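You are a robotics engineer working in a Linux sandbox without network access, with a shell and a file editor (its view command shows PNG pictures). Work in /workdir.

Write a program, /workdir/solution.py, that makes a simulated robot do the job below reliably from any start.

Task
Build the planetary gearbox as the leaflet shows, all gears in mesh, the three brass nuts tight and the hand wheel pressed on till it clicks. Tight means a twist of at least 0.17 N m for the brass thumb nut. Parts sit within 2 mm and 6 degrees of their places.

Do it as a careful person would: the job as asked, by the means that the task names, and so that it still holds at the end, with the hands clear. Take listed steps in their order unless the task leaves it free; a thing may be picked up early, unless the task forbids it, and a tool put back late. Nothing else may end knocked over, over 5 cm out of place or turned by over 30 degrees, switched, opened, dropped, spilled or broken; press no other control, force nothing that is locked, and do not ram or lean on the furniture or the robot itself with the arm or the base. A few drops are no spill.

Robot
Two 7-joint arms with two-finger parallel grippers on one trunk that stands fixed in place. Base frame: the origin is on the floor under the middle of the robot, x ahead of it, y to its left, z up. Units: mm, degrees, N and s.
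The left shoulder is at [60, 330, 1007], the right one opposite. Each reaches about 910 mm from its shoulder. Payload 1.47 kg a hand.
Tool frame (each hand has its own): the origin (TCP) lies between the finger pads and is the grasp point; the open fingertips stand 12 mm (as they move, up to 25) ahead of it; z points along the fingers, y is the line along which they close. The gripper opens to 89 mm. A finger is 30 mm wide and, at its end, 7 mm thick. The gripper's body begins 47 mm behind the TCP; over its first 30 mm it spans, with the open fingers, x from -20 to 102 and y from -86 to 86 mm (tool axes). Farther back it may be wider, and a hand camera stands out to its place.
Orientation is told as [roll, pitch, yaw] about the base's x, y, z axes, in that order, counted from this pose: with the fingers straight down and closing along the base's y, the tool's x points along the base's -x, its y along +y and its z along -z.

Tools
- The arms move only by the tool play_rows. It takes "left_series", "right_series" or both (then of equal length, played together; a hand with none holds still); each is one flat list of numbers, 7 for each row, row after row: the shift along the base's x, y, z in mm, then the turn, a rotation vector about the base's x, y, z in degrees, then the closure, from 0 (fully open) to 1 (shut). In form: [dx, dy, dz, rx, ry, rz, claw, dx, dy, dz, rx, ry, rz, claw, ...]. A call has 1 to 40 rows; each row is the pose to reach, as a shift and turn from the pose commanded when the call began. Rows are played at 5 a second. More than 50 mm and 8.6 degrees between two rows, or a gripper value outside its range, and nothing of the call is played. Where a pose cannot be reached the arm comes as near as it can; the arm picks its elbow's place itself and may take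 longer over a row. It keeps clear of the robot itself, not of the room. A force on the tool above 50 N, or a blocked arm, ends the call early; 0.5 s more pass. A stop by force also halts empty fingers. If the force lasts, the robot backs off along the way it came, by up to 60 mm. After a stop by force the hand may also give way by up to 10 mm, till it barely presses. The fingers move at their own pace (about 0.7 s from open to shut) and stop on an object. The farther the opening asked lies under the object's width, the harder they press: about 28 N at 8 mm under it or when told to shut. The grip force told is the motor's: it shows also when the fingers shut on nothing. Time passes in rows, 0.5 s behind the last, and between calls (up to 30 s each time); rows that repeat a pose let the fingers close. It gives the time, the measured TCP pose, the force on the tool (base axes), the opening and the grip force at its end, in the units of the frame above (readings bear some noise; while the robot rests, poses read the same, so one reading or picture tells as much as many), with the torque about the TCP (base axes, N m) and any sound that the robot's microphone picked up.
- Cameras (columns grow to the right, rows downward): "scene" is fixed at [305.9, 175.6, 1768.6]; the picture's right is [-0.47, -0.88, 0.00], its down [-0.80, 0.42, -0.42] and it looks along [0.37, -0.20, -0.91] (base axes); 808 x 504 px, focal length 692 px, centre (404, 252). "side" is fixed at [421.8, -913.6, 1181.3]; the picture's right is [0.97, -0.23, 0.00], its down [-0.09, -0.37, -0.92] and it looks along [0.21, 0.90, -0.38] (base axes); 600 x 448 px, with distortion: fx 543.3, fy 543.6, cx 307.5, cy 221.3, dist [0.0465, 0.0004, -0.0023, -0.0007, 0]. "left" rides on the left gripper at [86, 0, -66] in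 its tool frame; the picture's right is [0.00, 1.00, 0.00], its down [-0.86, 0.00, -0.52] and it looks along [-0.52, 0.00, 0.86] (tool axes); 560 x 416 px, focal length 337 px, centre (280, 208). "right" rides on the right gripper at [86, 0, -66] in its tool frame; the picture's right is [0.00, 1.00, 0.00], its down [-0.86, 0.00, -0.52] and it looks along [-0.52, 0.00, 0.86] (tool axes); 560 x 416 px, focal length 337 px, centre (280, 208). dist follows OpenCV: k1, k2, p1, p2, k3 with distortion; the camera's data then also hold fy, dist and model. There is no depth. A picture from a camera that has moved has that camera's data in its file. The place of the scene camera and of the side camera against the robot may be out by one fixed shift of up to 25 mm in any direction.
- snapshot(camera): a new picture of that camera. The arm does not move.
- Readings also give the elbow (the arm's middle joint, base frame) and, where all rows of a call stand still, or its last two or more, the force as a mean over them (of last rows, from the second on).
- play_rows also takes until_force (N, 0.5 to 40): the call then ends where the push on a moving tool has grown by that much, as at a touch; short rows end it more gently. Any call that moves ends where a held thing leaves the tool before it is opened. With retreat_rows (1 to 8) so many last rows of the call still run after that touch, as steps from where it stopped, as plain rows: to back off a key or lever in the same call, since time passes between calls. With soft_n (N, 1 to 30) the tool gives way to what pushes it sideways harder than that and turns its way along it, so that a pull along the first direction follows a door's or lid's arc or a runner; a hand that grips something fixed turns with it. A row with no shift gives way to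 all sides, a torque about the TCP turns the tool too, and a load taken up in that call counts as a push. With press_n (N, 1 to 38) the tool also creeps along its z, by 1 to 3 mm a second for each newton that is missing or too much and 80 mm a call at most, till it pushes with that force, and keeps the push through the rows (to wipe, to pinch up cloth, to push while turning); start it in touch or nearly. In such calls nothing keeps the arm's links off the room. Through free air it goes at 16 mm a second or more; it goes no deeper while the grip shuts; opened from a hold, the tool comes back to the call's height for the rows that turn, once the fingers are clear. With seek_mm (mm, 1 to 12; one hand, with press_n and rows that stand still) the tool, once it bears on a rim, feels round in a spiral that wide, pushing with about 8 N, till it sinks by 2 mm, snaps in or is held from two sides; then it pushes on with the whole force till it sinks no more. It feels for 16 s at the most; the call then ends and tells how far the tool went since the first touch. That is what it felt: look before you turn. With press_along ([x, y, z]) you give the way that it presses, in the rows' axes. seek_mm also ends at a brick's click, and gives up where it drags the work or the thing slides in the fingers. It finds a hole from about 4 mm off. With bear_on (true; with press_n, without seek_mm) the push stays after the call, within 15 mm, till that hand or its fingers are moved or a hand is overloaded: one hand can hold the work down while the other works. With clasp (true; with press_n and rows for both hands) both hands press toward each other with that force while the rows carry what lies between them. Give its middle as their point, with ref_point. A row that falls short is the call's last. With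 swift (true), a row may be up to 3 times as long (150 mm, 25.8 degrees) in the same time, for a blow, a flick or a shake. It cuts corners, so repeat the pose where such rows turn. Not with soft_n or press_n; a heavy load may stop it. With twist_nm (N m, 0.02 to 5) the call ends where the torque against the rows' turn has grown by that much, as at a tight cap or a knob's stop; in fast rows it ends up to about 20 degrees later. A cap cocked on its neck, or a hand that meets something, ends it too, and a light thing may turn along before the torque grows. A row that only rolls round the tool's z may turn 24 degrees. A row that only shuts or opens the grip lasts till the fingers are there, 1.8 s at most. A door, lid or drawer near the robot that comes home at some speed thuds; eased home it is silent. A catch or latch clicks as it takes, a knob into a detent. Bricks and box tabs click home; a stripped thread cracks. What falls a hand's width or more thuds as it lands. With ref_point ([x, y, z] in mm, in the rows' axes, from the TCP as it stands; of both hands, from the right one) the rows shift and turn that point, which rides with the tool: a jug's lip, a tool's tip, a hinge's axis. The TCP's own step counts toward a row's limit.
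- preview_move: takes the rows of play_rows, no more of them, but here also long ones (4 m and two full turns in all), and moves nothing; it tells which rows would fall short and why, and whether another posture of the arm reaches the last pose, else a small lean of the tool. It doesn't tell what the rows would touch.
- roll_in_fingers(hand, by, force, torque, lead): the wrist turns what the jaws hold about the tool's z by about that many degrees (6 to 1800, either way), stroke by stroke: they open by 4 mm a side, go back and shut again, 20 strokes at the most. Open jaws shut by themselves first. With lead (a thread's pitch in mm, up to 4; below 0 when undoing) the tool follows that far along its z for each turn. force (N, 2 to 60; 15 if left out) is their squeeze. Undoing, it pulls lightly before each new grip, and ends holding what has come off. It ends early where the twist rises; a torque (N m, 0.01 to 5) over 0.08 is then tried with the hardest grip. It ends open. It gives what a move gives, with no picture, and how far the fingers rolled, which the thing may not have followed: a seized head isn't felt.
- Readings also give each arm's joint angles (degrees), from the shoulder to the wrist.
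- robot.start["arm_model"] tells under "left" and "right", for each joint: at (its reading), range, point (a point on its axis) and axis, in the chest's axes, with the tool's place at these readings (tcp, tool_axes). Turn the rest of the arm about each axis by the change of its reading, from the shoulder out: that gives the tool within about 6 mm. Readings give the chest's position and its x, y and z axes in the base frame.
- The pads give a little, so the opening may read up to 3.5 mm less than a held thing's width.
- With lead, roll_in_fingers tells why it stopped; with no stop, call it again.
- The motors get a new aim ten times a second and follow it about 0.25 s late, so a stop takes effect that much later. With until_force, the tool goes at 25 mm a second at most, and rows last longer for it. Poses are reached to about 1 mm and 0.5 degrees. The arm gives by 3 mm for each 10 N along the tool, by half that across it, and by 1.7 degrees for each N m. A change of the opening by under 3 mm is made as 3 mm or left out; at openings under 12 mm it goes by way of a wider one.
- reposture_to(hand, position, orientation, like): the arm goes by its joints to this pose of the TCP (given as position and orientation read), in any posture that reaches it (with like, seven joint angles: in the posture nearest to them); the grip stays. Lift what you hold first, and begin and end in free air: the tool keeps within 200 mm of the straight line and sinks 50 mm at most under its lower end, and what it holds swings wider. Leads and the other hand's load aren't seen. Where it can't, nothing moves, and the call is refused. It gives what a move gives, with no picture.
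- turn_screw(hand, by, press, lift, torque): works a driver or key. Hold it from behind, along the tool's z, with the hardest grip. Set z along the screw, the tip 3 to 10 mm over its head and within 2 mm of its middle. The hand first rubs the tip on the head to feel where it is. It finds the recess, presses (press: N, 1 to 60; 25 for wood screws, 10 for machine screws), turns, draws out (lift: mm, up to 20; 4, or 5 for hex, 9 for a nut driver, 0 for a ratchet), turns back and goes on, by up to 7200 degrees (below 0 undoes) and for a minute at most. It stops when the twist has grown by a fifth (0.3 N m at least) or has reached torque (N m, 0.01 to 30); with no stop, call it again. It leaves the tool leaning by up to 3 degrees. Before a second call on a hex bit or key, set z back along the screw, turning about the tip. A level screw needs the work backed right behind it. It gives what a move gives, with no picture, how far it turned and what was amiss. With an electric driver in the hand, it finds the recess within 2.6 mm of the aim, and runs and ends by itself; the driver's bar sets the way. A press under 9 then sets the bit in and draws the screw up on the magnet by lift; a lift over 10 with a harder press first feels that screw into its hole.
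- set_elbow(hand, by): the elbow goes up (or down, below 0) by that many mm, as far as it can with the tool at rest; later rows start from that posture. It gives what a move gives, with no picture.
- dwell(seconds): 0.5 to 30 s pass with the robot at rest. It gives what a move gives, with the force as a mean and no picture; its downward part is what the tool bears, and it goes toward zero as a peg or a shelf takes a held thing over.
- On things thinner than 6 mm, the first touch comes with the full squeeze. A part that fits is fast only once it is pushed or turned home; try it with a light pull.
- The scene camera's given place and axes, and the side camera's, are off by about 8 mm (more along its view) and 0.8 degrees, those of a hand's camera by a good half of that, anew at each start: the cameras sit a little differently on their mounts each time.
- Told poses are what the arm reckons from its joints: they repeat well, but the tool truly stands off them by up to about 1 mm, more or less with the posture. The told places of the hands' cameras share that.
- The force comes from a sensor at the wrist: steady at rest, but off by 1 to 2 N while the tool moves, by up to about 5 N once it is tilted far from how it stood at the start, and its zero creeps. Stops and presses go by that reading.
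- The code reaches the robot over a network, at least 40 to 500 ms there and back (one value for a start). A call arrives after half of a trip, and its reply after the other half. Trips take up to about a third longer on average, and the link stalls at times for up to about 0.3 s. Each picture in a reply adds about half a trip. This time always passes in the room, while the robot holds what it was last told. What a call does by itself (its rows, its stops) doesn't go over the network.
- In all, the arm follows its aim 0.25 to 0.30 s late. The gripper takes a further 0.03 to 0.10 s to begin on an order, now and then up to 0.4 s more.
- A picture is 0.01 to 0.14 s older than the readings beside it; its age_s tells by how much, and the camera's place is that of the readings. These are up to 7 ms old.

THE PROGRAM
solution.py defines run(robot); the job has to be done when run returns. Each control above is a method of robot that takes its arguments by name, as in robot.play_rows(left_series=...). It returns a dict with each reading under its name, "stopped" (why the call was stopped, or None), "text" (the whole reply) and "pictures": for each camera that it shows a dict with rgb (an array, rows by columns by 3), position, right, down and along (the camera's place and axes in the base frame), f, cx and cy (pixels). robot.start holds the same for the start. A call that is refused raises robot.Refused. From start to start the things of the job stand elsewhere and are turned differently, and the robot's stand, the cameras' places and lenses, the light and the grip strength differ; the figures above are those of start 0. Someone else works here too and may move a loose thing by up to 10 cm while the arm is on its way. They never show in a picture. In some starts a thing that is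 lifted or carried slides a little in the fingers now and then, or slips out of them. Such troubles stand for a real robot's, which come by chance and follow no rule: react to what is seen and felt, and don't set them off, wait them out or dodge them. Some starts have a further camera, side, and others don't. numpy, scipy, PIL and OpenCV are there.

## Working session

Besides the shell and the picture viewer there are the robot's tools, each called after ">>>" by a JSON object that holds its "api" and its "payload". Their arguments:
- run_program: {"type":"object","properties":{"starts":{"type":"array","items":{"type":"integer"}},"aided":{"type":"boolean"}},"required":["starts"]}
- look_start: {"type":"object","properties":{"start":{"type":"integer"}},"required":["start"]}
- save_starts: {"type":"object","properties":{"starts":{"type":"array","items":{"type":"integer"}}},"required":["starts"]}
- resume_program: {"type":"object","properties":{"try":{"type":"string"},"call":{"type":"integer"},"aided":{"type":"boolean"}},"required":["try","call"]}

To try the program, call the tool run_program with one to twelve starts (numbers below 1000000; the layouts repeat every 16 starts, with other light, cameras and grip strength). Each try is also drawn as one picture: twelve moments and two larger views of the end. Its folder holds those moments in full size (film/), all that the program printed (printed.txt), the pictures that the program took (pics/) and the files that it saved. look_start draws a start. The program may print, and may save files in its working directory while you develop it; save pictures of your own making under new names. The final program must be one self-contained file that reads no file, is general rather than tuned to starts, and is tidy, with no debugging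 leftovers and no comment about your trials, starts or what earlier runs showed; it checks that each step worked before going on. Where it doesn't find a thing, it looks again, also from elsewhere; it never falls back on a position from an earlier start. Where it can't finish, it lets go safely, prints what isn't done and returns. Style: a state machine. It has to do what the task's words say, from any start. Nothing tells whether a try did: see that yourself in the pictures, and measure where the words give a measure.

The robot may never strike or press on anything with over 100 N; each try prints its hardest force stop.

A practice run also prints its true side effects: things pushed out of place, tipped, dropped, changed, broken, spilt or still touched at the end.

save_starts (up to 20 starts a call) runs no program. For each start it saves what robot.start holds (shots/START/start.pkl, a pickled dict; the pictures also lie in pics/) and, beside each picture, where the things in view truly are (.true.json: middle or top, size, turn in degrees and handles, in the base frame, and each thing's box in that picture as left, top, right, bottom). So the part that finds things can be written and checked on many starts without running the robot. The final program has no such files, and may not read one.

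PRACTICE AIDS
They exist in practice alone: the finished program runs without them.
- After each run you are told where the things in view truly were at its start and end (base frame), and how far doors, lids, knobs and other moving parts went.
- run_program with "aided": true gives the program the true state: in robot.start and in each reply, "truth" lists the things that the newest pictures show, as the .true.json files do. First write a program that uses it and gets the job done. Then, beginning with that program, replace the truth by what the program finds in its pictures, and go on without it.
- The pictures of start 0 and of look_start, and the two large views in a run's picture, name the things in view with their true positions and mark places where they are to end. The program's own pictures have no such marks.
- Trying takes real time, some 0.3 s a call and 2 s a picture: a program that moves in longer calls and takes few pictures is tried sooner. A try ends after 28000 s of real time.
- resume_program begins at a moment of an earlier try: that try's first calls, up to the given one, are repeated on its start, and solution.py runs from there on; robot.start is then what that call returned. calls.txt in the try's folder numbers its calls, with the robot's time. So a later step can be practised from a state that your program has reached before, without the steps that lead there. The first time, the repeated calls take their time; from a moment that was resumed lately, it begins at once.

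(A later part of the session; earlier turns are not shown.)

```bash
cd /workdir; cat dev/src/50_bench.py; cat dev/lib.py; cat dev/mk.sh dev/final.sh dev/lg
```

```text
# ---------------------------------------------------------------- what lies on the bench

HOUSING_TOP = 36.4
COUNTS = {PLANET: 6, RING: 2, NUT: 3}
STALE = 1.5
EASY_REACH = 680.0
BOX_ALLOWANCE = vec(0.8, 0.8, 1, 1, 2, 2, 2.5, 2.5, 2.5, 2.5, 2.5, 2.5, 3, 8, 6)
BOX_CORNERS = np.array(list(itertools.product((0.0, 1.0), repeat=3)))


def box_corners(pose, boxes):
    return carry(pose, boxes[..., :1, :] + BOX_CORNERS * (boxes[..., 1:, :] - boxes[..., :1, :]))


def lowest_of_hand(tool, gap):
    return (box_corners(tool, gripper_boxes(round(gap)))[..., 2].min(1) - BOX_ALLOWANCE).min()


class Thing:
    """A part, or some other thing, where it was last seen; doubt is how far off that may be."""

    def __init__(self, shape, pose, doubt=0.0):
        self.shape = shape
        self.pose = pose
        self.doubt = doubt

    @property
    def middle(self):
        return self.shape.middle(self.pose)


class Bench:
    """The board, the loose things on and around it, and the parts built on the base, in the base's frame."""

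    def __init__(self, board):
        self.board = board
        self.leaflet = None
        self.table = np.array([-BOARD_HALF - 10, BOARD_HALF + (110, 10)])
        self.base = None
        self.built = []
        self.things = []

    @property
    def level(self):
        return self.board[2, 3]

    def follow_base(self, pose):
        """Correct where the whole bench stands, now that the base's pose is better known."""
        shift = pose[:3, 3] - self.base.pose[:3, 3]
        self.board, self.leaflet = shifted(self.board, shift), shifted(self.leaflet, shift)
        self.base.pose = level_pose(pose)

    def inside(self, points):
        """How far points lie inside the board's outline."""
        return (BOARD_HALF - abs(carry(inverse(self.board), points)[..., :2])).min(-1)

    def on_table(self, points):
        """How far points lie inside the part of the table that is looked over."""
        local = carry(inverse(self.board), points)[..., :2]
        return np.minimum(local - self.table[0], self.table[1] - local).min(-1)

    def may_fall(self, thing):
        """Whether a part leans or stands on its rim with its foot close to the table's edge."""
        points = carry(thing.pose, thing.shape.skin)
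        return 20 < tilt_of(thing.pose) < 160 and self.on_table(points[points[:, 2].argmin()]) < 12

    def floor(self, points):
        return np.where(self.inside(points) > 0, self.level, self.level - BOARD_THICKNESS)

    def levels(self, middles, radius):
        """The heights on which a part's lowest point may rest, each with the middles for which it can."""
        inside = self.inside(middles)
        levels = [(self.level, inside > -3), (self.level - BOARD_THICKNESS, inside < 0.6 * radius)]
        if self.base:
            over = abs(carry(inverse(self.base.pose), middles)[:, :2]).max(1) < 65
            levels += [(z, over) for z in np.arange(self.level + 10, self.top + 5, 6.5)]
        return [(level, where) for level, where in levels if where.any()]

    def gearbox(self):
        return [self.base] + [Thing(part.shape, self.base.pose @ part.pose) for part in self.built]

    def fitted(self, shape):
        return [part for part in self.built if part.shape is shape]

    @property
    def top(self):
        """The height of the gearbox's top, not counting the studs and the shaft."""
        heights = [part.pose[2, 3] + part.shape.height for part in self.built if part.shape is not SUN]
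        return self.level + max(heights + [HOUSING_TOP])

    def loose(self, shape):
        return [thing for thing in self.things if thing.shape is shape]

    def lacks(self, shape):
        return len(self.loose(shape)) + len(self.fitted(shape)) < COUNTS.get(shape, 1)

    def add(self, shape, pose):
        """Note a part; if that makes one too many of its kind, the one noted longest ago has been moved."""
        same = self.loose(shape)
        if same and not self.lacks(shape):
            same[0].doubt = STALE
        self.things.append(Thing(shape, pose))
        return self.things[-1]

    def overlaps(self, shape, pose):
        """Whether a part in this pose would take the place of something known."""
        return any(norm(thing.middle - shape.middle(pose)) < 0.5 * min(thing.shape.radius, shape.radius)
                   for thing in self.around() if thing.shape in GRIPS)

    def around(self, without=None):
        return [thing for thing in self.gearbox() + self.things if thing is not without]

    def blockers(self, place, without=None):
        """What may hide something at a place, as (shape, pose)."""
        return [(thing.shape, thing.pose) for thing in self.around(without)
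                if thing.doubt < 1 and norm((thing.middle - place)[:2]) < 70 + thing.shape.radius]

    def cloud(self, place, reach, without=None):
        """Points on everything near a place, each with its doubt as a fourth column."""
        clouds = []
        for thing in [Thing(BOARD, self.board), Thing(LEAFLET, self.leaflet, 4.0)] + self.around(without):
            points = carry(thing.pose, thing.shape.skin)
            clouds.append(np.c_[points, np.full(len(points), thing.doubt)])
        cloud = np.vstack(clouds)
        return cloud[norm(cloud[:, :2] - place[:2], axis=1) < reach]

    def clearance(self, tool, gap, cloud, load=None):
        """How much more room than it needs the hand has, with a box for its load if it has one."""
        boxes, allowance = gripper_boxes(round(gap)), BOX_ALLOWANCE
        if load is not None:
            boxes, allowance = np.vstack([boxes, load[None]]), np.r_[allowance, 1.0]
        corners = box_corners(tool, boxes)
        room = ((corners[..., 2] - self.floor(corners)).min(1) - allowance).min()
        cloud = cloud[cloud[:, 2] > corners[..., 2].min() - 25]
        if room > 0 and len(cloud):
            points = carry(inverse(tool), cloud[:, :3]).astype(np.float32)
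            for (low, high), needed in zip(boxes.astype(np.float32), allowance):
                outside = np.maximum(np.maximum(low - points, points - high), 0)
                room = min(room, (np.sqrt((outside * outside).sum(1)) - cloud[:, 3]).min() - needed)
        return room

    def route(self, arm, goal, gap, load=None, without=None):
        """Poses that lift the hand, take it across no higher than it has to be, and lower it on the goal."""
        margin, least = (15, 55) if load is None else (9, 18)
        line = [arm.aim] + arm.path(arm.aim, goal, 22.0)
        cloud = self.cloud((arm.aim[:3, 3] + goal[:3, 3]) / 2, norm((goal - arm.aim)[:2, 3]) / 2 + 170, without)
        depth = gripper_boxes(round(gap))[0] if load is None else load
        lifts = []
        for pose in line:
            near = cloud[norm(cloud[:, :2] - pose[:2, 3], axis=1) < 150]
            bottom = box_corners(pose, depth)[:, 2].min()
            lift = max(0, self.level + least - bottom)
            while lift < 200 and self.clearance(arm.within_reach(shifted(pose, UP * lift)), gap, near, load) < margin:
                lift += 10
            lifts.append(lift)
        spacing = abs(np.arange(len(line))[:, None] - np.arange(len(line)))
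        lifts = (np.array(lifts) - 12 * np.maximum(spacing - 2, 0)).max(1)
        raised = [arm.within_reach(shifted(pose, UP * lift)) for pose, lift in zip(line, lifts)]
        eased = [shifted(goal, UP * height) for height in (14, 6, 2) if height < lifts[-1]]
        corners = [arm.aim] + raised + raised[-1:] + eased + [goal]
        return [pose for a, b in zip(corners, corners[1:]) for pose in arm.path(a, b, 30.0, 8.3)]

    def viewpoints(self, arm, target, distance):
        """Poses, one for each side it can be seen from, in which the open hand looks at a target."""
        cloud, poses = self.cloud(target, 220), []
        for side in range(-135, 136, 45):
            for farther, lean in sorted(itertools.product((0, 25, 50, 80), range(0, 41, 5)), key=sum):
                pose = arm.viewpoint(target, distance + farther, arm.azimuth(target) + side, arm.lean(target, lean))
                if arm.reaches(pose) and self.clearance(pose, WIDEST, cloud) > 12:
                    poses.append(pose)
                    break
        return poses

    def free_spots(self, arm, part, keep_off, takers):
        """Places where an arm can set a part down within easy reach of one of the takers, the best first."""
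        grid = np.array([(x, y, 0.0) for x in np.arange(35 - BOARD_HALF[0], BOARD_HALF[0], 12)
                         for y in np.arange(-BOARD_HALF[1] - 130, BOARD_HALF[1] + 131, 12)])
        spots = carry(self.board, grid)
        spots[:, 2] = self.floor(spots)
        spots = spots[np.any([norm((spots - taker.shoulder)[:, :2], axis=1) < EASY_REACH for taker in takers], 0)]
        stretch = np.maximum(norm((spots - arm.shoulder)[:, :2], axis=1) - EASY_REACH, 0)
        inside = self.inside(spots)
        room = np.minimum(np.where(inside > 0, inside + 8, -inside), self.on_table(spots) - 15)
        for thing in self.around(part) + list(keep_off):
            away = norm((spots - thing.pose[:3, 3])[:, :2], axis=1) - thing.shape.radius - thing.doubt
            room = np.minimum(room, away - (12 if thing.shape is BASE else 0))
        room -= part.shape.radius
        merit = (np.minimum(room, 35) - 0.03 * norm(spots - part.middle, axis=1) - 0.4 * stretch
                 - 8 * (spots[:, 2] < self.level - 1))
        chosen = []
        for k in np.argsort(-merit):
            if room[k] > 4 and stretch[k] < 110 and len(chosen) < 3 and all(norm(spots[k] - s) > 40 for s in chosen):
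                chosen.append(spots[k])
        return chosen
"""dev: load the sources as one module"""
import glob,pickle,sys,os,time,json
for _f in sorted(glob.glob('/workdir/dev/src/*.py')): exec(compile(open(_f).read(),_f,'exec'))
from PIL import Image
np.set_printoptions(suppress=True,precision=2,linewidth=200)
def lv(f,mount=None):
    p=pickle.load(open(f,'rb'))
    if 'png' in p: p['rgb']=cv2.imdecode(p['png'],1)
    return View(p,p.get('mount') if mount is None else mount,frame(p['tcp'],p['R']) if 'tcp' in p else None,p.get('gap',0),p.get('clarity',1.0))
def ps(T): return f"{T[:3,3].round(2)} h{heading_of(T):.1f} t{tilt_of(T):.1f}"
def crop(v,c,half,size,items=(),others=(),text='',gam=0.75):
    sc=size/(2*half); c=v.project(np.array(c,float)); M=np.array([[sc,0,sc*(half-c[0])],[0,sc,sc*(half-c[1])]])
    im=cv2.warpAffine(v.rgb,M,(size,size),flags=cv2.INTER_CUBIC); im=(255*(im/255.)**gam).astype(np.uint8)
    for k,(sh,T) in enumerate(items):
        for q in v.outline(sh,T,[o for o in list(items)+list(others) if o[1] is not T])[1]@M[:,:2].T+M[:,2]: cv2.circle(im,(int(q[0]*4),int(q[1]*4)),3,[(255,0,255),(0,255,0),(0,255,255)][k%3],-1,cv2.LINE_AA,2)
    cv2.putText(im,text,(3,12),0,0.42,(255,255,0),1); return im
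def sheet(T,cols,out='/tmp/a.png'):
    T=list(T)
    while len(T)%cols: T.append(T[0]*0)
    Image.fromarray(np.vstack([np.hstack(T[i:i+cols]) for i in range(0,len(T),cols)])).save(out)
def truth(i):
    T={}
    for f in glob.glob(f'/workdir/shots/{i%16}/pics/*.true.json'):
        d=json.load(open(f)); d=d if isinstance(d,list) else [x for x in d.values() if isinstance(x,list)][0]
        for t in d: T[(t['name'],tuple(t['centre']))]=t
    return sorted(T.values(),key=lambda t:t['name']!='gearbox base')
NAMES={'gearbox base':BASE,'large bearing':LARGE_BEARING,'output carrier':OUTPUT_CARRIER,'middle carrier':MIDDLE_CARRIER,'planet gear':PLANET,'ring gear':RING,'input sun gear':SUN,'gearbox cover':COVER,'small bearing':SMALL_BEARING,'shaft spacer':SPACER}
def survey(s):
    """bench and views of a saved survey"""
    d=f'/workdir/runs/014_start{s}'
    if not os.path.exists(d): d=f'/workdir/runs/013_start{s}'
    S=pickle.load(open(d+'/S.pkl','rb')); b=Bench(S['board']); b.leaflet=S['leaflet']; b.base=Thing(BASE,S['right']['base']); V=[]
    b.board[2,3]=b.base.pose[2,3]; b.leaflet[2,3]=b.board[2,3]-14
    if not os.path.exists(d+'/S2.pkl'):
        for side in ('left','right'):
            C=[lv(f'{d}/v{n:03d}.pkl',np.eye(4)) for n in S[side]['cal']]
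            for v in C: read(b,v)
            M=[find_base(b,v,b.base.pose[:3,3],45,(-12,0,12),[0]).pose for v in C]; P=b.base.pose
            P,S[side]['mount']=calibrate(C,M,shifted(P,UP*((754 if '013' in d else S[side]['base'][2,3]+2)-P[2,3])),True); b.follow_base(P)
        V=[lv(f'{d}/v{n:03d}.pkl',S[side]['mount']) for side in ('left','right') for n in S[side]['cal']+S[side]['sur']]
        B=fit(BOARD,b.board,V,vec(10,10,.01,.01,.01,2),(10,7,5,3,2))
        pickle.dump((S,B,B@inverse(b.board)@b.leaflet,b.base.pose),open(d+'/S2.pkl','wb'))
    S,b.board,b.leaflet,b.base.pose=pickle.load(open(d+'/S2.pkl','rb'))
    V=[lv(f'{d}/v{n:03d}.pkl',S[side]['mount']) for side in ('left','right') for n in S[side]['cal']+S[side]['sur']]
    U=[v for k,v in enumerate(V) if k%9>4]
    for v in U: read(b,v)
    b.table=table_around(b,U)
    for v in V: read(b,v)
    return b,V
def state(run,c):
    S=pickle.load(open(f'/workdir/runs/{run}/c{c:04d}.pkl','rb')); SH={s.name:s for s in list(GRIPS)+[STAND]}
    b=Bench(S['board']); b.leaflet=S['leaflet']; b.table=S['table']; b.base=Thing(BASE,S['base']); b.built=[Thing(SH[x[0]],x[1]) for x in S['built']]
    b.things=[Thing(SH[x[0]],x[1],x[2]) for x in S['things'] if isinstance(x[0],str)]; b.S=S
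    return b
def rv(run,n): return lv(f'/workdir/runs/{run}/v{n:03d}.pkl')
import re
def loads(run):
    """(shape, held at grip, [view numbers]) from a log"""
    SH={s.name:s for s in GRIPS}; out=[]
    for l in open(f'/workdir/runs/{run}/log.txt'):
        m=re.match(r'\s+grip (.*?) (left|right) g\S+ F\[[^]]*\] \[([-\d\. ]+)\] p([-\d.]+) r([-\d.]+) h([-\d.]+)',l)
        if m:
            p,r,h=map(float,m.groups()[3:]); z=unit(vec(np.tan(np.radians(p)),np.tan(np.radians(r)),-1)); x=vec(np.cos(np.radians(h)),-np.sin(np.radians(h)),0); x=unit(x-z*(x@z))
            out.append((SH[m.group(1)],frame(np.array(m.group(3).split(),float),np.c_[x,np.cross(z,x),z]),[]))
        m=re.match(r'\s+held v(\d+)',l)
        if m and out: out[-1][2].append(int(m.group(1)))
    return out
class FakeRobot:
    start=pickle.load(open('/workdir/shots/0/start.pkl','rb'))
def arms_of(b):
    A=[Arm(FakeRobot,s) for s in ('left','right')]
    for a,x in zip(A,b.S['arms']): a.mount,a.camera,a.aim,a.opening,a.shoulder,a.trim,a.clarity=(*x,1.0)[:7]
    return A
#!/bin/sh
# mk.sh [-r runs/NNN_startS/cXXXX.pkl] expfiles : build a dev solution.py
cd /workdir/dev; R=""
if [ "$1" = "-r" ]; then python3 - "$2" > /tmp/resume.py <<'P'
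import sys,pickle,base64,zlib,numpy as np
S=pickle.load(open('/workdir/runs/'+sys.argv[1],'rb')); s=pickle.load(open('/workdir/shots/0/start.pkl','rb'))
S['pictures']={c:dict(s['pictures'][c],rgb=np.zeros((8,8,3),np.uint8)) for c in ('left','right')}; S['arm_model']=s['arm_model']; S['chest']=s['chest position']
print("import pickle,zlib,base64\nRESUME=pickle.loads(zlib.decompress(base64.b64decode(%r)))"%base64.b64encode(zlib.compress(pickle.dumps(S))))
print('resume at',S['n'],S['tag'],file=sys.stderr)
P
R=/tmp/resume.py; shift; shift; fi
cat src/*.py xdev.py xrun.py $R "$@" > ../solution.py; python3 -c "compile(open('/workdir/solution.py').read(),'s','exec')"
#!/bin/sh
# final.sh [out] : join the sources into the finished program
python3 - "${1:-/workdir/solution.py}" <<'P'
import glob,sys
parts=[open(f).read().strip('\n') for f in sorted(glob.glob('/workdir/dev/src/*.py'))]
s=parts[0]+'\n\n'+'\n\n\n'.join(parts[1:])+'\n'
compile(s,'s','exec'); open(sys.argv[1],'w').write(s)
P
#!/bin/sh
# lg run from to : compact log between CHECK numbers
awk -v a="${2:-0}" -v b="${3:-99999}" '/^CHECK/{n=$2} n>=a&&n<=b' /workdir/runs/$1/log.txt | grep -v -E "${X:-^  box|settled|^       |^  held|^  grip}" | sed -e 's/stopped in row [0-9]* ([a-z]* hand): the force on the tool change.*/touch/' -e 's/  */ /g' -e 's/\[ /[/g' -e 's/ \]/]/g' | cut -c1-${W:-170}
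```

```bash
cd /workdir; cat dev/src/30_vision.py; cat dev/t_insp.py; cat dev/xrun.py | head -120
```

```text
# ---------------------------------------------------------------- pictures and edge fitting


class View:
    """A picture with its camera's place and the hand that took it. Clarity is the share of edges that it can show."""

    def __init__(self, picture, mount=None, tool=None, gap=0.0, clarity=1.0):
        self.rgb = picture["rgb"]
        self.focal = picture["f"]
        self.centre = vec(picture["cx"] - 0.5, picture["cy"] - 0.5)
        self.size = vec(self.rgb.shape[1], self.rgb.shape[0])
        u, _, vt = np.linalg.svd(np.array([picture["right"], picture["down"], picture["along"]]).T)
        self.told = frame(picture["position"], u @ vt)
        self.tool = tool
        self.gap = gap
        self.clarity = clarity
        self.tone = cv2.GaussianBlur(np.sqrt(self.rgb.astype(np.float32) + 4) * 16, (0, 0), 0.6)
        self.board = self.known = self.wooden = self.on_side = self.foreground = self.tints = self.likeness = None
        self.remount(np.eye(4) if mount is None else mount)

    def colours(self):
        """The picture as the logarithms of its green, and of the ratios of red and blue to that."""
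        logs = cv2.GaussianBlur(np.log(self.rgb.astype(np.float32) + 6), (0, 0), 0.8)
        return logs[..., 1], logs[..., ::2] - logs[..., 1:2]

    def remount(self, mount):
        pose = self.told @ mount
        self.axes, self.eye = pose[:3, :3], pose[:3, 3]

    def project(self, points):
        local = (points - self.eye) @ self.axes
        return self.focal * local[..., :2] / np.maximum(local[..., 2:], 1.0) + self.centre

    def rays(self, pixels):
        flat = (np.asarray(pixels, float) - self.centre) / self.focal
        return np.concatenate([flat, np.ones_like(flat[..., :1])], -1) @ self.axes.T

    def on_level(self, pixels, z):
        rays = self.rays(pixels)
        return self.eye + rays * (z - self.eye[2]) / rays[..., 2:]

    def pixels(self, step=1):
        return np.stack(np.meshgrid(*(np.arange((step - 1) / 2, n, step) for n in self.size)), -1)

    def lookup(self, image, points):
        """An image's values where the points show; nought outside it."""
        grid = np.clip(self.project(points), -9, 9999).astype(np.float32)
        return cv2.remap(image, grid[..., 0], grid[..., 1], cv2.INTER_LINEAR)

    def scale(self, place):
        """Pixels to a mm at a place."""
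        return self.focal / max((place - self.eye) @ self.axes[:, 2], 20)

    def behind_fingers(self, points, margin=1.0):
        if self.tool is None:
            return np.zeros(len(points), bool)
        to_tool = inverse(self.tool)
        local, eye = carry(to_tool, points), carry(to_tool, self.eye)
        boxes = gripper_boxes(self.gap)[:-1, :, None] + vec(-margin, margin)[:, None, None]
        sight = eye - local
        ends = (boxes - local) / np.where(abs(sight) < 1e-6, 1e-6, sight)
        enter, leave = ends.min(1).max(-1), ends.max(1).min(-1)
        return ((leave > np.maximum(enter, 0)) & (enter < 1)).any(0)

    def behind_board(self, points):
        """Which points lie beside the board and are hidden by its edge."""
        if self.board is None:
            return np.zeros(len(points), bool)
        top = self.board[2, 3]
        crossings = points + (self.eye - points) * (top - points[:, 2:]) / (self.eye[2] - points[:, 2:])
        over = (abs(carry(inverse(self.board), np.array([points, crossings]))[..., :2]) < BOARD_HALF).all(-1)
        return (points[:, 2] < top - 1) & ~over[0] & over[1]

    def shows(self, points, others=()):
        """Which points lie in the picture, hidden neither by the hand nor by other things."""
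        pixels = self.project(points)
        seen = (pixels > 3).all(1) & (pixels < self.size - 4).all(1)
        seen &= ~self.behind_fingers(points) & ~self.behind_board(points)
        for shape, pose in others:
            to_part = inverse(pose)
            seen &= ~shape.hides(carry(to_part, points), carry(to_part, self.eye), margin=0.3)
        return seen

    def outline(self, shape, pose, others=()):
        """The part's visible edge points, with their pixels and the edges' normals in the picture."""
        eye = carry(inverse(pose), self.eye)
        local, tangents = shape.edges_from(eye)
        points = carry(pose, local)
        seen = ~shape.hides(local, eye) & self.shows(points, others)
        points, tangents = points[seen], tangents[seen] @ pose[:3, :3].T
        pixels = self.project(points)
        along = self.project(points + 0.1 * tangents) - pixels
        normals = along[:, ::-1] * (1, -1) / np.maximum(norm(along, axis=1), 1e-9)[:, None]
        return points, pixels, normals

    def sample(self, pixels):
        grid = pixels.astype(np.float32)
        return cv2.remap(self.tone, grid[..., 0], grid[..., 1], cv2.INTER_CUBIC, borderMode=cv2.BORDER_REPLICATE)

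    def nearest_edges(self, pixels, normals, span):
        """For each pixel the offset of the likeliest edge along its normal, and that edge's weight."""
        steps = np.arange(-span - 1, span + 1.01, 0.5)
        profile = self.sample(pixels[:, None] + normals[:, None] * steps[:, None])
        slope = norm(profile[:, 2:] - profile[:, :-2], axis=2) / 1.73
        before, here, after = slope[:, :-2], slope[:, 1:-1], slope[:, 2:]
        peak = (here > before) & (here >= after) & (here > 3)
        offset = steps[2:-2] + 0.25 * (before - after) / np.minimum(before - 2 * here + after, -1e-6)
        merit = np.where(peak, np.minimum(here, 25) * np.exp(-0.5 * (offset / (0.6 * span)) ** 2), 0)
        rows, best = np.arange(len(pixels)), merit.argmax(1)
        found = merit[rows, best] > 0
        return np.where(found, offset[rows, best], 0), np.where(found, np.minimum(here[rows, best], 20) / 20, 0)

    def pixel_gradient(self, points, normals):
        """How each point's pixel moves along its normal as the point moves in space."""
        local = (points - self.eye) @ self.axes
        depth = local[:, 2:]
        return (self.focal / depth * np.c_[normals, -(normals * local[:, :2]).sum(1)[:, None] / depth]) @ self.axes.T


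FREE = vec(30, 30, 30, 60, 60, 60)


def nudged(pose, pivot, basis, step):
    """The pose shifted and turned about a pivot by a step given in the basis' axes."""
    rotation = turn(basis @ step[3:])
    return frame(pivot + basis @ step[:3] + rotation @ (pose[:3, 3] - pivot), rotation @ pose[:3, :3])


def edge_equations(view, shape, pose, others, span):
    """Visible edge points with the rate, offset and weight of each one's pull."""
    points, pixels, normals = view.outline(shape, pose, others)
    if not len(points):
        return points, points, np.zeros(0), np.zeros(0)
    return (points, view.pixel_gradient(points, normals)) + view.nearest_edges(pixels, normals, span)


def robust_step(rates, offsets, weights, span, slack, drift):
    """Least squares step with far edges played down, held back by a prior."""
    step = np.zeros(len(slack))
    prior = 1 / slack ** 2
    for scale in (0.5 * span, 0.3 * span, 0.2 * span):
        weighted = rates * (weights / (1 + ((offsets - rates @ step) / scale) ** 2))[:, None]
        step = np.linalg.solve(weighted.T @ rates + np.diag(prior), weighted.T @ offsets - prior * drift)
    return step


def fit_with_play(shape, pose, views, slack=FREE, spans=(6, 4, 3, 2, 2), others=(), basis=np.eye(3), play=0.6):
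    """Pull a part's pose onto the edges in the views. The slack is its freedom in the basis' axes.

    Each view may be out by some play; the part as each one sees it is returned too.
    """
    count = len(views)
    slack = np.r_[slack, np.full(2 * count, play if count > 1 else 1e-3)]
    drift = np.zeros(len(slack))
    for span in spans:
        pivot, found = shape.middle(pose), []
        for k, view in enumerate(views):
            shift = view.axes[:, :2] @ drift[6 + 2 * k:8 + 2 * k]
            points, rates, offsets, weights = edge_equations(view, shape, shifted(pose, shift), others, span)
            own = np.kron(np.eye(count)[k], rates @ view.axes[:, :2])
            rates = np.c_[rates @ basis, np.radians(np.cross(points - pivot - shift, rates) @ basis), own]
            found.append((rates, offsets, weights))
        step = robust_step(*(np.concatenate(column) for column in zip(*found)), span, slack, drift)
        pose, drift = nudged(pose, pivot, basis, step[:6]), drift + step
    return pose, [shifted(pose, view.axes[:, :2] @ shift) for view, shift in zip(views, drift[6:].reshape(-1, 2))]


def fit(*args, **options):
    return fit_with_play(*args, **options)[0]


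def confirmed(view, shape, pose, others=(), span=2):
    """For each visible edge point of the part, how well the view confirms it, from 0 to 1."""
    _, pixels, normals = view.outline(shape, pose, others)
    if not len(pixels):
        return np.zeros(0)
    offset, weight = view.nearest_edges(pixels, normals, span)
    return np.minimum(1, 3 * weight) * np.exp(-(offset / (0.45 * span)) ** 2) / view.clarity


def support(shape, pose, views, others=(), span=2):
    """The share of the part's visible edges that the views confirm."""
    shares = np.concatenate([confirmed(view, shape, pose, others, span) for view in views])
    return shares.sum() / max(len(shares), 25)


def sighting_equations(view, pose, pixels):
    """Like edge_equations, but toward the pixels at which the base's points are known to show."""
    points = np.repeat(carry(pose, BASE.points), 2, 0)
    normals = np.tile(np.eye(2), (len(pixels), 1))
    offsets = (pixels - view.project(points[::2])).ravel()
    return points, view.pixel_gradient(points, normals), offsets, np.full(len(points), 0.2)


def calibrate(views, sightings, pose, level_known):
    """Fit the base's pose and the hand camera's true mount together, from the base as seen in each view."""
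    slack = vec(30, 30, 0.001 if level_known else 30, 0.001, 0.001, 30, 6, 6, 6, 1, 1, 1)
    shown = [view.project(carry(sighting, BASE.points)) for view, sighting in zip(views, sightings)]
    mount, drift = np.eye(4), np.zeros(12)
    for span in (60, 30, 15, 6, 4, 3, 2, 2, 2):
        found = []
        for view, pixels in zip(views, shown):
            view.remount(mount)
            points, rates, offsets, weights = (sighting_equations(view, pose, pixels) if span > 10
                                               else edge_equations(view, BASE, pose, (), span))
            rates = np.c_[rates, np.radians(np.cross(points - pose[:3, 3], rates)),
                          -rates @ view.axes, -np.radians(np.cross(points - view.eye, rates) @ view.axes)]
            found.append((rates, offsets, weights))
        step = robust_step(*(np.concatenate(column) for column in zip(*found)), span, slack, drift)
        pose, drift = nudged(pose, pose[:3, 3], np.eye(3), step[:6]), drift + step
        mount = mount @ frame(step[6:9], turn(step[9:]))
    for view in views:
        view.remount(mount)
    return pose, mount
exec(open('/workdir/dev/lib.py').read())
# replay the close looks
for run in sys.argv[1:]:
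    last=None
    for l in open(f'/workdir/runs/{run}/log.txt'):
        m=re.match(r'CHECK (\d+)',l)
        if m: last=int(m.group(1)); continue
        m=re.match(r'\s+inspect (.*) v(\d+) \[([-\d. ]+)\]',l)
        if not m: continue
        n=int(m.group(2)); p=np.array(m.group(3).split(),float)
        nxt=min(int(f[-8:-4]) for f in glob.glob(f'/workdir/runs/{run}/c0*.pkl') if int(f[-8:-4])>last)
        b=state(run,nxt); t=min(b.things,key=lambda t:norm(t.pose[:3,3]-p))
        V=[rv(run,n-1),rv(run,n)]
        for v in V: read(b,v)
        m=settled(b,t.shape,t.pose,V,b.blockers(t.middle,t))
        if m.support<0.66 or m.fill<0.5 or b.inside(t.middle)<0 and tilt_of(t.pose)>20: print(run,n,t.shape.name,'t%.0f in%.0f s%.2f f%.2f'%(tilt_of(t.pose),b.inside(t.middle),m.support,m.fill),m.sure)
# ---- dev: counting, checkpoints, tracing
import base64, zlib
SHAPES={s.name:s for s in list(GRIPS)+[STAND]}
class Counted:
    def __init__(s,r): s.r=r; s.n=0; s.clock=0; s.start=r.start; s.Refused=r.Refused
    def __getattr__(s,k):
        f=getattr(s.r,k)
        def g(**kw):
            x=f(**kw); s.n+=1; s.clock=x.get("clock",s.clock); return x
        return g
def pk_thing(t): return (t.shape.name if t.shape.name in SHAPES else (t.shape.height,t.shape.skin),t.pose,t.doubt)
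def un_thing(x):
    if isinstance(x[0],str): return Thing(SHAPES[x[0]],x[1],x[2])
    s=Shape('clutter',x[0][0]); s.skin=x[0][1]; return Thing(s,x[1],x[2])
def checkpoint(w,tag,**more):
    b=w.bench; L=w.load
    S=dict(n=w.robot.n,tag=tag,board=b.board,leaflet=b.leaflet,table=b.table,base=b.base.pose,built=[pk_thing(t) for t in b.built],things=[pk_thing(t) for t in b.things],
      arms=[(a.mount,a.camera,a.aim,a.opening,a.shoulder,a.trim,a.clarity) for a in w.arms],load=L and (w.arms.index(L.arm),L.shape.name,L.held),npic=NPIC[0],**more)
    pickle.dump(S,open(f'c{w.robot.n:04d}.pkl','wb')); log(f'CHECK {w.robot.n} t{w.robot.clock:.0f} {tag}')
def restore(w,S):
    b=w.bench=Bench(S['board']); b.leaflet=S['leaflet']; b.table=S['table']; b.base=Thing(BASE,S['base']); b.built=[un_thing(x) for x in S['built']]; b.things=[un_thing(x) for x in S['things']]
    for a,x in zip(w.arms,S['arms']): a.mount,a.camera,a.aim,a.opening,a.shoulder,a.trim,a.clarity=(*x,1.0)[:7]
    if S['load']: w.load=Load(w.arms[S['load'][0]],SHAPES[S['load'][1]],S['load'][2])
    w.robot.n=S['n']; NPIC[0]=S['npic']
def prepare(robot):
    if 'RESUME' in globals():
        robot.start['pictures']=RESUME['pictures']; robot.start.setdefault('arm_model',RESUME['arm_model']); robot.start.setdefault('chest position',RESUME['chest'])
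    else: pickle.dump({k:v for k,v in robot.start.items() if k!='pictures'},open('start.pkl','wb'))
    return Counted(robot)
def after(cls,name,f):
    old=getattr(cls,name)
    def new(s,*a,**k):
        r=old(s,*a,**k); f(s,r,*a,**k); return r
    setattr(cls,name,new)
def hs(h): return f"{h[:3,3].round(2)} p{np.degrees(np.arctan2(h[0,2],-h[2,2])):.1f} r{np.degrees(np.arcsin(h[1,2])):.1f} h{np.degrees(np.arctan2(-h[1,0],h[0,0])):.1f}"
def _played(a,r,poses,*_,**k):
    if a.reply['stopped'] or not r: st(a,'!stop' if a.reply['stopped'] else '!short'); log('     ',(a.reply['stopped'] or '')[:150] if 'changed' not in (a.reply['stopped'] or '') else '',(a.pose-poses[-1])[:3,3].round(1))
after(Arm,'play',_played)
after(Fitter,'grip',lambda w,r,a,sh,h: log(f'  grip {sh.name} {a.side} g{a.gap} F{a.force}',hs(w.load.held)))
after(Load,'sight',lambda L,r,v: log(f'  held v{v.n}',hs(L.held),f'{support(L.shape,v.tool@L.held,[v]):.2f}'))
after(Fitter,'sight_gearbox',lambda w,r,V,o=(): log('  box',[v.n for v in V],ps(w.bench.base.pose),f'{support(gearbox_shape(w.bench),w.bench.base.pose,V,o):.2f}'))
after(Arm,'settle',lambda a,r,g,*_: log('  settled',(a.pose-g)[:3,3].round(2)))
after(Fitter,'lower',lambda w,r,s,m,seat: log(f'  lowered {r:.1f} lat',(inverse(w.bench.base.pose)@w.load.pose-seat)[:2,3].round(1),'mouth',(m-seat)[:2,3].round(1),f'{wrap(heading_of(m)-heading_of(seat)):.1f} F',w.load.arm.force))
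after(Worker,'inspect',lambda w,r,t: log(f'  inspect {t.shape.name} v{NPIC[0]}',r and ps(r.pose)))
after(Fitter,'sight_seated',lambda w,r,s,seat,V: log(f'  SEATED {s.shape.name} v{NPIC[0]}',(inverse(w.bench.base.pose)@r.pose-seat)[:3,3].round(1),f'h{wrap(heading_of(inverse(w.bench.base.pose)@r.pose)-heading_of(seat)):.1f} t{tilt_of(r.pose):.1f} s{r.support:.2f} f{r.fill:.2f} d{r.discord:.1f}'))
after(Load,'sight_at_rest',lambda L,r,v: log(f'  held0 v{v.n}',hs(L.held),f'{support(L.shape,v.tool@L.held,[v]):.2f}'))
after(Fitter,'find_on_gearbox',lambda w,r,s: log(f'  ONBOX {s.name} v{NPIC[0]}',r and (ps(inverse(w.bench.base.pose)@r.pose),round(r.support,2),round(r.fill,2))))
after(Fitter,'bring',lambda w,r,g: norm(w.load.arm.force)>(3.5 if w.load.shape is not BASE else 99) and st(w.load.arm,'!brought'))
after(Fitter,'tighten',lambda w,r,n: log(f'  TIGHT {r}'))
after(Worker,'calibrate_hand',lambda w,r,a: log(f'  clarity {a.side} {a.clarity:.2f} level {w.bench.level:.2f}'))
def _second_touch(w,r,wheel):
    a=w.nearest_arm(w.bench.base.middle); a.shift(-UP*25); a.shift(-UP*30,stride=1,until_force=4); st(a,f'WHEEL foot {a.pose[2,3]-FINGERS_SHUT-WHEEL.height-w.bench.level:.1f}'); a.shift(UP*40,stride=8)
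after(Fitter,'press_wheel',_second_touch)
after(Fitter,'sight_floating',lambda w,r,v: log(f'  float v{v.n}',' '.join(f"{x.pose[:2,3].round(1)}"+(f"c{clash_with_ring(x):.1f}/{off_station(x):.1f}" if x.shape is PLANET else f'h{wrap(heading_of(x.pose),120):.1f}') for x in floating(w.bench))))
after(Fitter,'push',lambda w,r,*a: log(f'  pushed {r:.1f}'))
after(Fitter,'trim_arm',lambda w,r,a: log('  trim',a.side,a.trim))
after(Worker,'set_up',lambda w,r: log('  things',' '.join(f'{t.shape.name[:2]}{t.shape.name.split()[-1][:2]}{t.middle[0]:.0f},{t.middle[1]:.0f}'+(f't{tilt_of(t.pose):.0f}' if tilt_of(t.pose)>3 else '') for t in w.bench.things)))
def _took(a,r,reply):
    if 'fingers rolled' in reply or 'heard' in reply: st(a,'*')
after(Arm,'took',_took)
STATES='start make_room shift_base secure choose search plan_move move_part fetch fit_part check mesh_planets tighten_nut press recover search_gearbox review finish'.split()
CAP=[3200]
def traced(name):
    old=getattr(Job,name)
    def new(w):
        if w.bench and name!='start':
            p=w.plan; checkpoint(w,name+(' '+w.step.shape.name if len(w.bench.built)<len(STEPS) else ''),state=name,placed=w.base_placed,keep=[pk_thing(t) for t in w.keep_off],
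              plan=p and (w.arms.index(p.arm),w.bench.things.index(p.thing) if p.thing in w.bench.things else None,p.tool,p.seat,p.rest),part=w.bench.things.index(w.part) if w.part in w.bench.things else None)
        if w.robot.clock>CAP[0] and name!='finish': log('CAP'); return w.finish
        try: return old(w)
        except Trouble as e: log('TROUBLE',name,e,[round(a.reading('joint angles')[2]) for a in w.arms]); raise
        except Exception as e: log('TROUBLE!',name,traceback.format_exc()); raise
    new.__name__=name; setattr(Job,name,new)
def run(robot):
    for n in STATES: traced(n)
    try:
        w=Job(prepare(robot))
        if 'RESUME' in globals():
            S=RESUME; restore(w,S); T=w.bench.things; p=S['plan']; w.base_placed=S['placed']; w.keep_off=[un_thing(x) for x in S['keep']]
            w.plan=p and Plan(0,w.arms[p[0]],Thing(w.step.shape,np.eye(4)) if p[1] is None else T[p[1]],*p[2:]); w.part=None if S['part'] is None else T[S['part']]
            w.start=getattr(w,S['state']); w.pending=w.start if S['state'] in ('tighten_nut','press') else None
        if 'experiment' in globals(): experiment(w)
        else: w.run()
    except Exception: log(traceback.format_exc()); print('EXC')
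```

```bash
cd /workdir; for r in 62 48 50 57 51 54; do echo "== $r"; grep -n -i -E "TROUBLE|force stop|over 50|overload" runs/023_start$r/log.txt | cut -c1-200 | head -12; cat runs/023_start$r/printed.txt | tail -8 | cut -c1-200; done
```

```text
== 62
301:TROUBLE plan_move there is no way to take the small bearing [33, 13]
plan_move: there is no way to take the small bearing
The gearbox is built.
== 48
23:TROUBLE shift_base the right arm did not get through [-2, 4]
shift_base: the right arm did not get through
The gearbox is built.
== 50
321:TROUBLE fit_part the ring does not go in [27, 4]
fit_part: the ring does not go in
The gearbox is built.
== 57
189:TROUBLE fetch the planet is no longer where it was [6, 6]
332:TROUBLE move_part the small bearing is no longer where it was [20, -12]
344:TROUBLE move_part the hand met something on its way to the small bearing [23, 3]
412:TROUBLE fit_part the small bearing does not go in [17, 1]
fetch: the planet is no longer where it was
move_part: the small bearing is no longer where it was
move_part: the hand met something on its way to the small bearing
fit_part: the small bearing does not go in
The gearbox is built.
== 51
The gearbox is built.
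== 54
The gearbox is built.
```

```bash
cd /workdir; for r in 62 48 50 57 51 54 52 60 61 63; do echo "== $r: $(grep -E 'TIGHT' runs/023_start$r/log.txt | tr '\n' ' ') $(grep -o 'WHEEL foot [0-9.]*' runs/023_start$r/log.txt) $(tail -1 runs/023_start$r/calls.txt | cut -c1-60)"; done; echo; for r in 51 54; do grep -n -B3 -A3 -E "above 50|force on the tool was|blocked" runs/023_start$r/log.txt | cut -c1-220 | head -40; done
```

```text
== 62:   TIGHT 1690.0   TIGHT 1689.0   TIGHT 1715.0  WHEEL foot 100.8 676 2198.9 s play_rows
== 48:   TIGHT 1747.0   TIGHT 1681.0   TIGHT 1686.0  WHEEL foot 100.8 710 2322.1 s play_rows
== 50:   TIGHT 1708.0   TIGHT 1671.0   TIGHT 1703.0  WHEEL foot 100.8 858 2695.2 s play_rows
== 57:   TIGHT 1724.0   TIGHT 1647.0   TIGHT 1688.0  WHEEL foot 101.2 863 2667.3 s play_rows
== 51:   TIGHT 1698.0   TIGHT 1704.0   TIGHT 1704.0  WHEEL foot 100.9 711 2303.2 s reposture_to
== 54:   TIGHT 1748.0   TIGHT 1681.0   TIGHT 1687.0  WHEEL foot 101.3 733 2368.3 s play_rows
== 52:   TIGHT 1704.0   TIGHT 1739.0   TIGHT 1688.0  WHEEL foot 100.7 774 2569.1 s play_rows
== 60:   TIGHT 1753.0   TIGHT 1700.0   TIGHT 1738.0  WHEEL foot 100.9 683 2262.9 s play_rows
== 61:   TIGHT 1750.0   TIGHT 1673.0   TIGHT 1704.0  WHEEL foot 101.1 751 2337.3 s play_rows
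== 63:   TIGHT 1698.0   TIGHT 1691.0   TIGHT 1688.0  WHEEL foot 100.9 721 2436.5 s play_rows
```

```bash
cd /workdir; sed -n 15,32p runs/023_start48/log.txt | cut -c1-220; echo; sed -n 300,325p runs/023_start50/log.txt | cut -c1-200
```

```text
       [ 0.2 -0.3  3. ]
CHECK 62 t194 choose large bearing
CHECK 62 t194 make_room large bearing
CHECK 62 t194 shift_base large bearing
  grip base right g80.8 F[ 0.8 -2.4  0.3] [-4.46 -0.07 45.01] p-0.0 r0.1 h0.3
  held0 v26 [-4.61 -0.13 45.16] p-0.0 r0.1 h0.3 0.71
  !stop t218.1 p[635.1 -28.7 826.6] F[1.6 0.1 0.1] M[-0.01, 0.21, -0.03] g70.8/0.1 stopped in row 7 (right hand): the held thing left the tool; 
      stopped in row 7 (right hand): the held thing left the tool; the commanded pose is now the measured one [13.1 -3.8 16.1]
TROUBLE shift_base the right arm did not get through [-2, 4]
CHECK 73 t218 recover large bearing
  box [27] [644.9  -37.85 753.65] h0.1 t0.0 0.84
CHECK 81 t232 review large bearing
CHECK 81 t232 choose large bearing
CHECK 81 t232 make_room large bearing
CHECK 81 t232 shift_base large bearing
  grip base right g80.8 F[ 1.4 -1.7  0.5] [-4.92  0.3  44.45] p-0.0 r-0.4 h-0.4
  held0 v33 [-4.85  0.17 44.71] p0.1 r-0.5 h0.1 0.71
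  !stop t257.0 p[622.3 -24.9 798.3] F[ 1.2 -0.2 -8.3] M[0.07, 0.11, 0.02] g80.8/27.2 stopped in row 10 (right hand): the force on the tool change 

  settled [-0.05  0.31  0.46]
  box [142] [632.98  28.96 752.39] h-0.9 t0.0 0.59
  float v142 [-11.4  17.4]c1.5/1.9 [22.  -0.5]c1.2/1.1 [-10.6 -19.8]c1.2/0.8
  box [143] [632.75  28.92 753.03] h-0.8 t0.0 0.49
  settled [-0.78 -0.41 -0.01]
  box [144] [633.04  28.88 752.7 ] h-1.0 t0.0 0.62
  float v144 [-11.7  17.6]c1.6/1.9 [22.  -0.5]c1.4/1.3 [-10.4 -19.8]c1.4/1.0
CHECK 497 t1313 choose ring
  inspect ring v146 [775.4  290.47 752.8 ] h0.0 t0.0
CHECK 501 t1323 fetch ring
  grip ring left g81.6 F[0.  0.9 0.9] [-4.62  0.03 20.15] p4.7 r-0.2 h0.3
  held0 v148 [-4.52  0.75 19.92] p5.0 r-0.2 h0.2 0.57
CHECK 507 t1334 fit_part ring
  held v149 [-4.29  0.52 19.86] p5.1 r-0.3 h0.2 0.52
  box [149] [632.96  28.97 753.37] h-1.0 t0.0 0.61
  settled [0.01 0.08 0.03]
  held v150 [-4.38  0.81 19.6 ] p5.0 r-0.4 h0.2 0.54
  box [150] [632.86  28.94 753.39] h-1.0 t0.0 0.61
  !stop t1357.4 p[635.1   29.4  842.47] F[0.2 0.2 1.2] M[-0.17, 0.08, 0.0] g81.6/27.5 stopped in row 32 (left hand): the force on the tool changed 
       [-0.7 -0.3 14.8]
  lowered 14.8 lat [-0.5 -0.3] mouth [0. 0.] 0.0 F [0.2 0.2 1.2]
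TROUBLE fit_part the ring does not go in [27, 4]
CHECK 514 t1360 recover ring
  !stop t1368.9 p[721.5  194.7  773.47] F[0.2 0.8 0.5] M[-0.15, 0.07, 0.0] g81.6/28.0 stopped in row 10 (left hand): the force on the tool changed 
       [0.3 0.3 3.7]
  box [151] [632.62  29.11 752.62] h-1.1 t0.0 0.58
```

```bash
cd /workdir; sed -n 236,375p runs/023_start50/log.txt | grep -v -E "^       |settled|^  held" | cut -c1-150
```

```text
  float v112 [ 1.1 -1.5]h-0.1 [-10.2  17.5]c-0.1/0.4
  SEATED planet v112 [ 0.5 -1.5  2.8] h0.4 t3.1 s0.69 f0.89 d0.2
  box [113] [632.58  28.77 752.94] h-1.0 t0.0 0.65
  !stop t1037.8 p[623.2   46.8  849.37] F[-0.2  1.1  1.2] M[-0.12, 0.02, 0.03] g0.0/22.4 stopped in row 18 (left hand): the force on the tool changed 
  pushed 0.4
  box [115] [633.28  28.71 752.66] h-0.9 t0.0 0.65
  float v115 [ 1.7 -2.1]h0.2 [-9.8 16.8]c-0.0/0.5
CHECK 391 t1044 choose planet
  inspect planet v117 [582.93 395.96 738.8 ] h8.1 t0.0
CHECK 395 t1054 fetch planet
  grip planet left g23.9 F[-0.2  0.7  0.1] [ 0.75  0.   27.96] p-0.4 r-0.0 h15.1
CHECK 401 t1070 fit_part planet
  box [120] [633.02  28.58 753.33] h-0.9 t0.0 0.59
  box [121] [632.76  28.7  753.37] h-0.9 t0.0 0.60
  lowered 0.5 lat [-0.1 -0.5] mouth [ 1.7 -2. ] 0.0 F [-0.4  1.1  3.3]
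CHECK 408 t1090 check planet
  box [123] [632.79  28.91 752.5 ] h-1.0 t0.0 0.57
  float v123 [ 0.5 -1.8]h2.7 [-11.4  16.6]c2.0/2.6 [22.  -0.4]c0.2/0.8
  SEATED planet v123 [ 1.  -0.2  3.8] h0.4 t2.6 s0.69 f0.91 d0.7
  float v123 [ 0.5 -1.8]h2.8 [-11.3  16.6]c2.0/2.6 [22.1 -0.7]c1.4/1.2
CHECK 412 t1096 choose planet
  inspect planet v125 [785.11 375.7  738.8 ] h23.6 t0.0
CHECK 416 t1108 fetch planet
  grip planet left g23.9 F[0.1 1.1 0.2] [-2.67  0.01 28.54] p4.6 r-0.1 h-15.1
CHECK 422 t1123 fit_part planet
  box [128] [632.79  28.77 753.38] h-0.9 t0.0 0.66
  box [129] [632.89  28.92 753.34] h-0.9 t0.0 0.64
  box [130] [632.72  28.85 753.25] h-0.9 t0.0 0.66
  lowered -0.5 lat [ 0.2 -0.2] mouth [ 1.4 -2.3] 0.0 F [-0.2  1.   2.2]
CHECK 433 t1155 check planet
  box [132] [632.86  28.83 752.53] h-1.1 t0.0 0.60
  float v132 [-11.   17.3]c0.5/1.1 [21.6 -1.3]c1.8/1.8 [-11.3 -20.2]c1.1/0.3
  SEATED planet v132 [-0.6 -2.   3.1] h0.2 t2.5 s0.70 f0.92 d0.6
  float v132 [-11.2  17. ]c1.0/1.6 [21.7 -1.6]c2.5/2.4 [-11.4 -20.2]c0.9/0.3
CHECK 437 t1163 mesh_planets ring
  box [133] [632.92  29.1  753.71] h-1.3 t0.0 0.49
  box [134] [632.74  29.09 752.68] h-1.0 t0.0 0.61
  float v134 [-11.5  17.1]c1.3/1.9 [21.8 -1.1]c1.7/1.6 [-11.2 -20.3]c1.3/0.4
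  box [135] [632.78  28.91 753.15] h-0.7 t0.0 0.47
  box [136] [632.99  29.03 752.54] h-1.1 t0.0 0.62
  float v136 [-11.3  17.4]c1.0/1.5 [22. -1.]c1.9/1.7 [-11.2 -19.9]c0.7/0.5
  box [137] [633.19  28.78 753.77] h-1.1 t0.0 0.52
  box [138] [632.94  28.92 752.58] h-1.0 t0.0 0.63
  float v138 [-11.1  17.5]c0.8/1.3 [22.  -0.9]c2.0/1.8 [-11.  -19.8]c0.7/0.5
  box [139] [632.92  28.78 753.93] h-1.0 t0.0 0.51
  box [140] [633.    28.71 752.66] h-0.9 t0.0 0.63
  float v140 [-11.2  17.5]c0.9/1.4 [22.1 -1.2]c2.0/1.7 [-11.1 -19.7]c0.6/0.4
  box [141] [633.2   28.87 753.95] h-1.0 t0.0 0.53
  box [142] [632.98  28.96 752.39] h-0.9 t0.0 0.59
  float v142 [-11.4  17.4]c1.5/1.9 [22.  -0.5]c1.2/1.1 [-10.6 -19.8]c1.2/0.8
  box [143] [632.75  28.92 753.03] h-0.8 t0.0 0.49
  box [144] [633.04  28.88 752.7 ] h-1.0 t0.0 0.62
  float v144 [-11.7  17.6]c1.6/1.9 [22.  -0.5]c1.4/1.3 [-10.4 -19.8]c1.4/1.0
CHECK 497 t1313 choose ring
  inspect ring v146 [775.4  290.47 752.8 ] h0.0 t0.0
CHECK 501 t1323 fetch ring
  grip ring left g81.6 F[0.  0.9 0.9] [-4.62  0.03 20.15] p4.7 r-0.2 h0.3
CHECK 507 t1334 fit_part ring
  box [149] [632.96  28.97 753.37] h-1.0 t0.0 0.61
  box [150] [632.86  28.94 753.39] h-1.0 t0.0 0.61
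  !stop t1357.4 p[635.1   29.4  842.47] F[0.2 0.2 1.2] M[-0.17, 0.08, 0.0] g81.6/27.5 stopped in row 32 (left hand): the force on the tool changed 
  lowered 14.8 lat [-0.5 -0.3] mouth [0. 0.] 0.0 F [0.2 0.2 1.2]
TROUBLE fit_part the ring does not go in [27, 4]
CHECK 514 t1360 recover ring
  !stop t1368.9 p[721.5  194.7  773.47] F[0.2 0.8 0.5] M[-0.15, 0.07, 0.0] g81.6/28.0 stopped in row 10 (left hand): the force on the tool changed 
  box [151] [632.62  29.11 752.62] h-1.1 t0.0 0.58
CHECK 527 t1391 review ring
  box [154] [633.22  29.11 752.53] h-1.0 t0.0 0.51
  float v154 [-10.7  18.6]c0.6/0.7 [21.9  0.4]c0.9/1.6 [-10.6 -18.6]c-0.0/0.4
CHECK 529 t1397 mesh_planets ring
  box [155] [633.17  28.77 753.71] h-1.2 t0.0 0.50
  box [156] [633.08  28.78 752.46] h-1.1 t0.0 0.57
  float v156 [-9.8 18.8]c1.9/2.1 [22.4 -1.4]c2.5/2.0 [-11.2 -18.6]c1.0/1.0
  box [157] [632.78  28.69 752.94] h-0.9 t0.0 0.49
  box [158] [633.05  28.49 752.59] h-0.9 t0.0 0.55
  float v158 [-11.   18.1]c0.4/1.7 [22.1 -0.4]c0.4/0.6 [-10.8 -19.7]c0.7/0.7
CHECK 549 t1453 choose ring
  inspect ring v160 [718.43 194.84 752.8 ] h-11.6 t0.0
CHECK 553 t1462 fetch ring
  grip ring left g81.6 F[-0.5  1.6  2.3] [-5.39  0.   20.37] p-0.1 r-0.0 h0.1
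CHECK 559 t1472 fit_part ring
  box [163] [632.96  28.62 753.28] h-1.1 t0.0 0.60
  box [164] [632.89  28.55 753.39] h-1.0 t0.0 0.60
  lowered 0.4 lat [0.2 0.3] mouth [0. 0.] 0.0 F [0.4 1.3 1.8]
CHECK 567 t1499 check ring
  box [166] [632.94  28.84 752.97] h-0.9 t0.0 0.64
  float v166 [-10.8  17.8]c0.3/1.7 [21.9 -0.5]c0.3/0.9 [-10.5 -19.4]c0.6/0.8
  SEATED ring v166 [-0.2  0.1 -0.9] h0.1 t0.5 s0.79 f0.92 d0.5
  float v166 [-10.8  17.8]c0.3/1.7 [21.8 -0.4]c0.2/0.7 [-10.5 -19.5]c0.6/0.8
CHECK 571 t1505 choose input sun
  inspect input sun v168 [ 746.83 -171.59  752.8 ] h65.6 t0.0
CHECK 577 t1526 fetch input sun
  grip input sun right g7.6 F[ 0.7 -0.2  0.5] [-2.71 -0.09 48.48] p5.1 r0.2 h60.2
CHECK 583 t1539 fit_part input sun
  box [171] [633.04  29.97 753.24] h-0.6 t0.0 0.57
  box [172] [633.    29.85 753.13] h-0.6 t0.0 0.56
  box [173] [632.96  29.91 753.18] h-0.6 t0.0 0.56
  lowered -0.0 lat [ 0.5 -0.3] mouth [ 0.2 -0.7] 3.3 F [ 0.8 -0.5  2.4]
CHECK 592 t1563 check input sun
  box [175] [633.26  30.32 753.15] h-0.7 t0.0 0.67
  float v175 [ 0.4 -0.6]h-30.0
  SEATED input sun v175 [ 0.4 -0.6  1.4] h1.0 t0.3 s0.79 f0.94 d0.2
  float v175 [ 0.4 -0.6]h-29.0
CHECK 596 t1568 choose cover
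```

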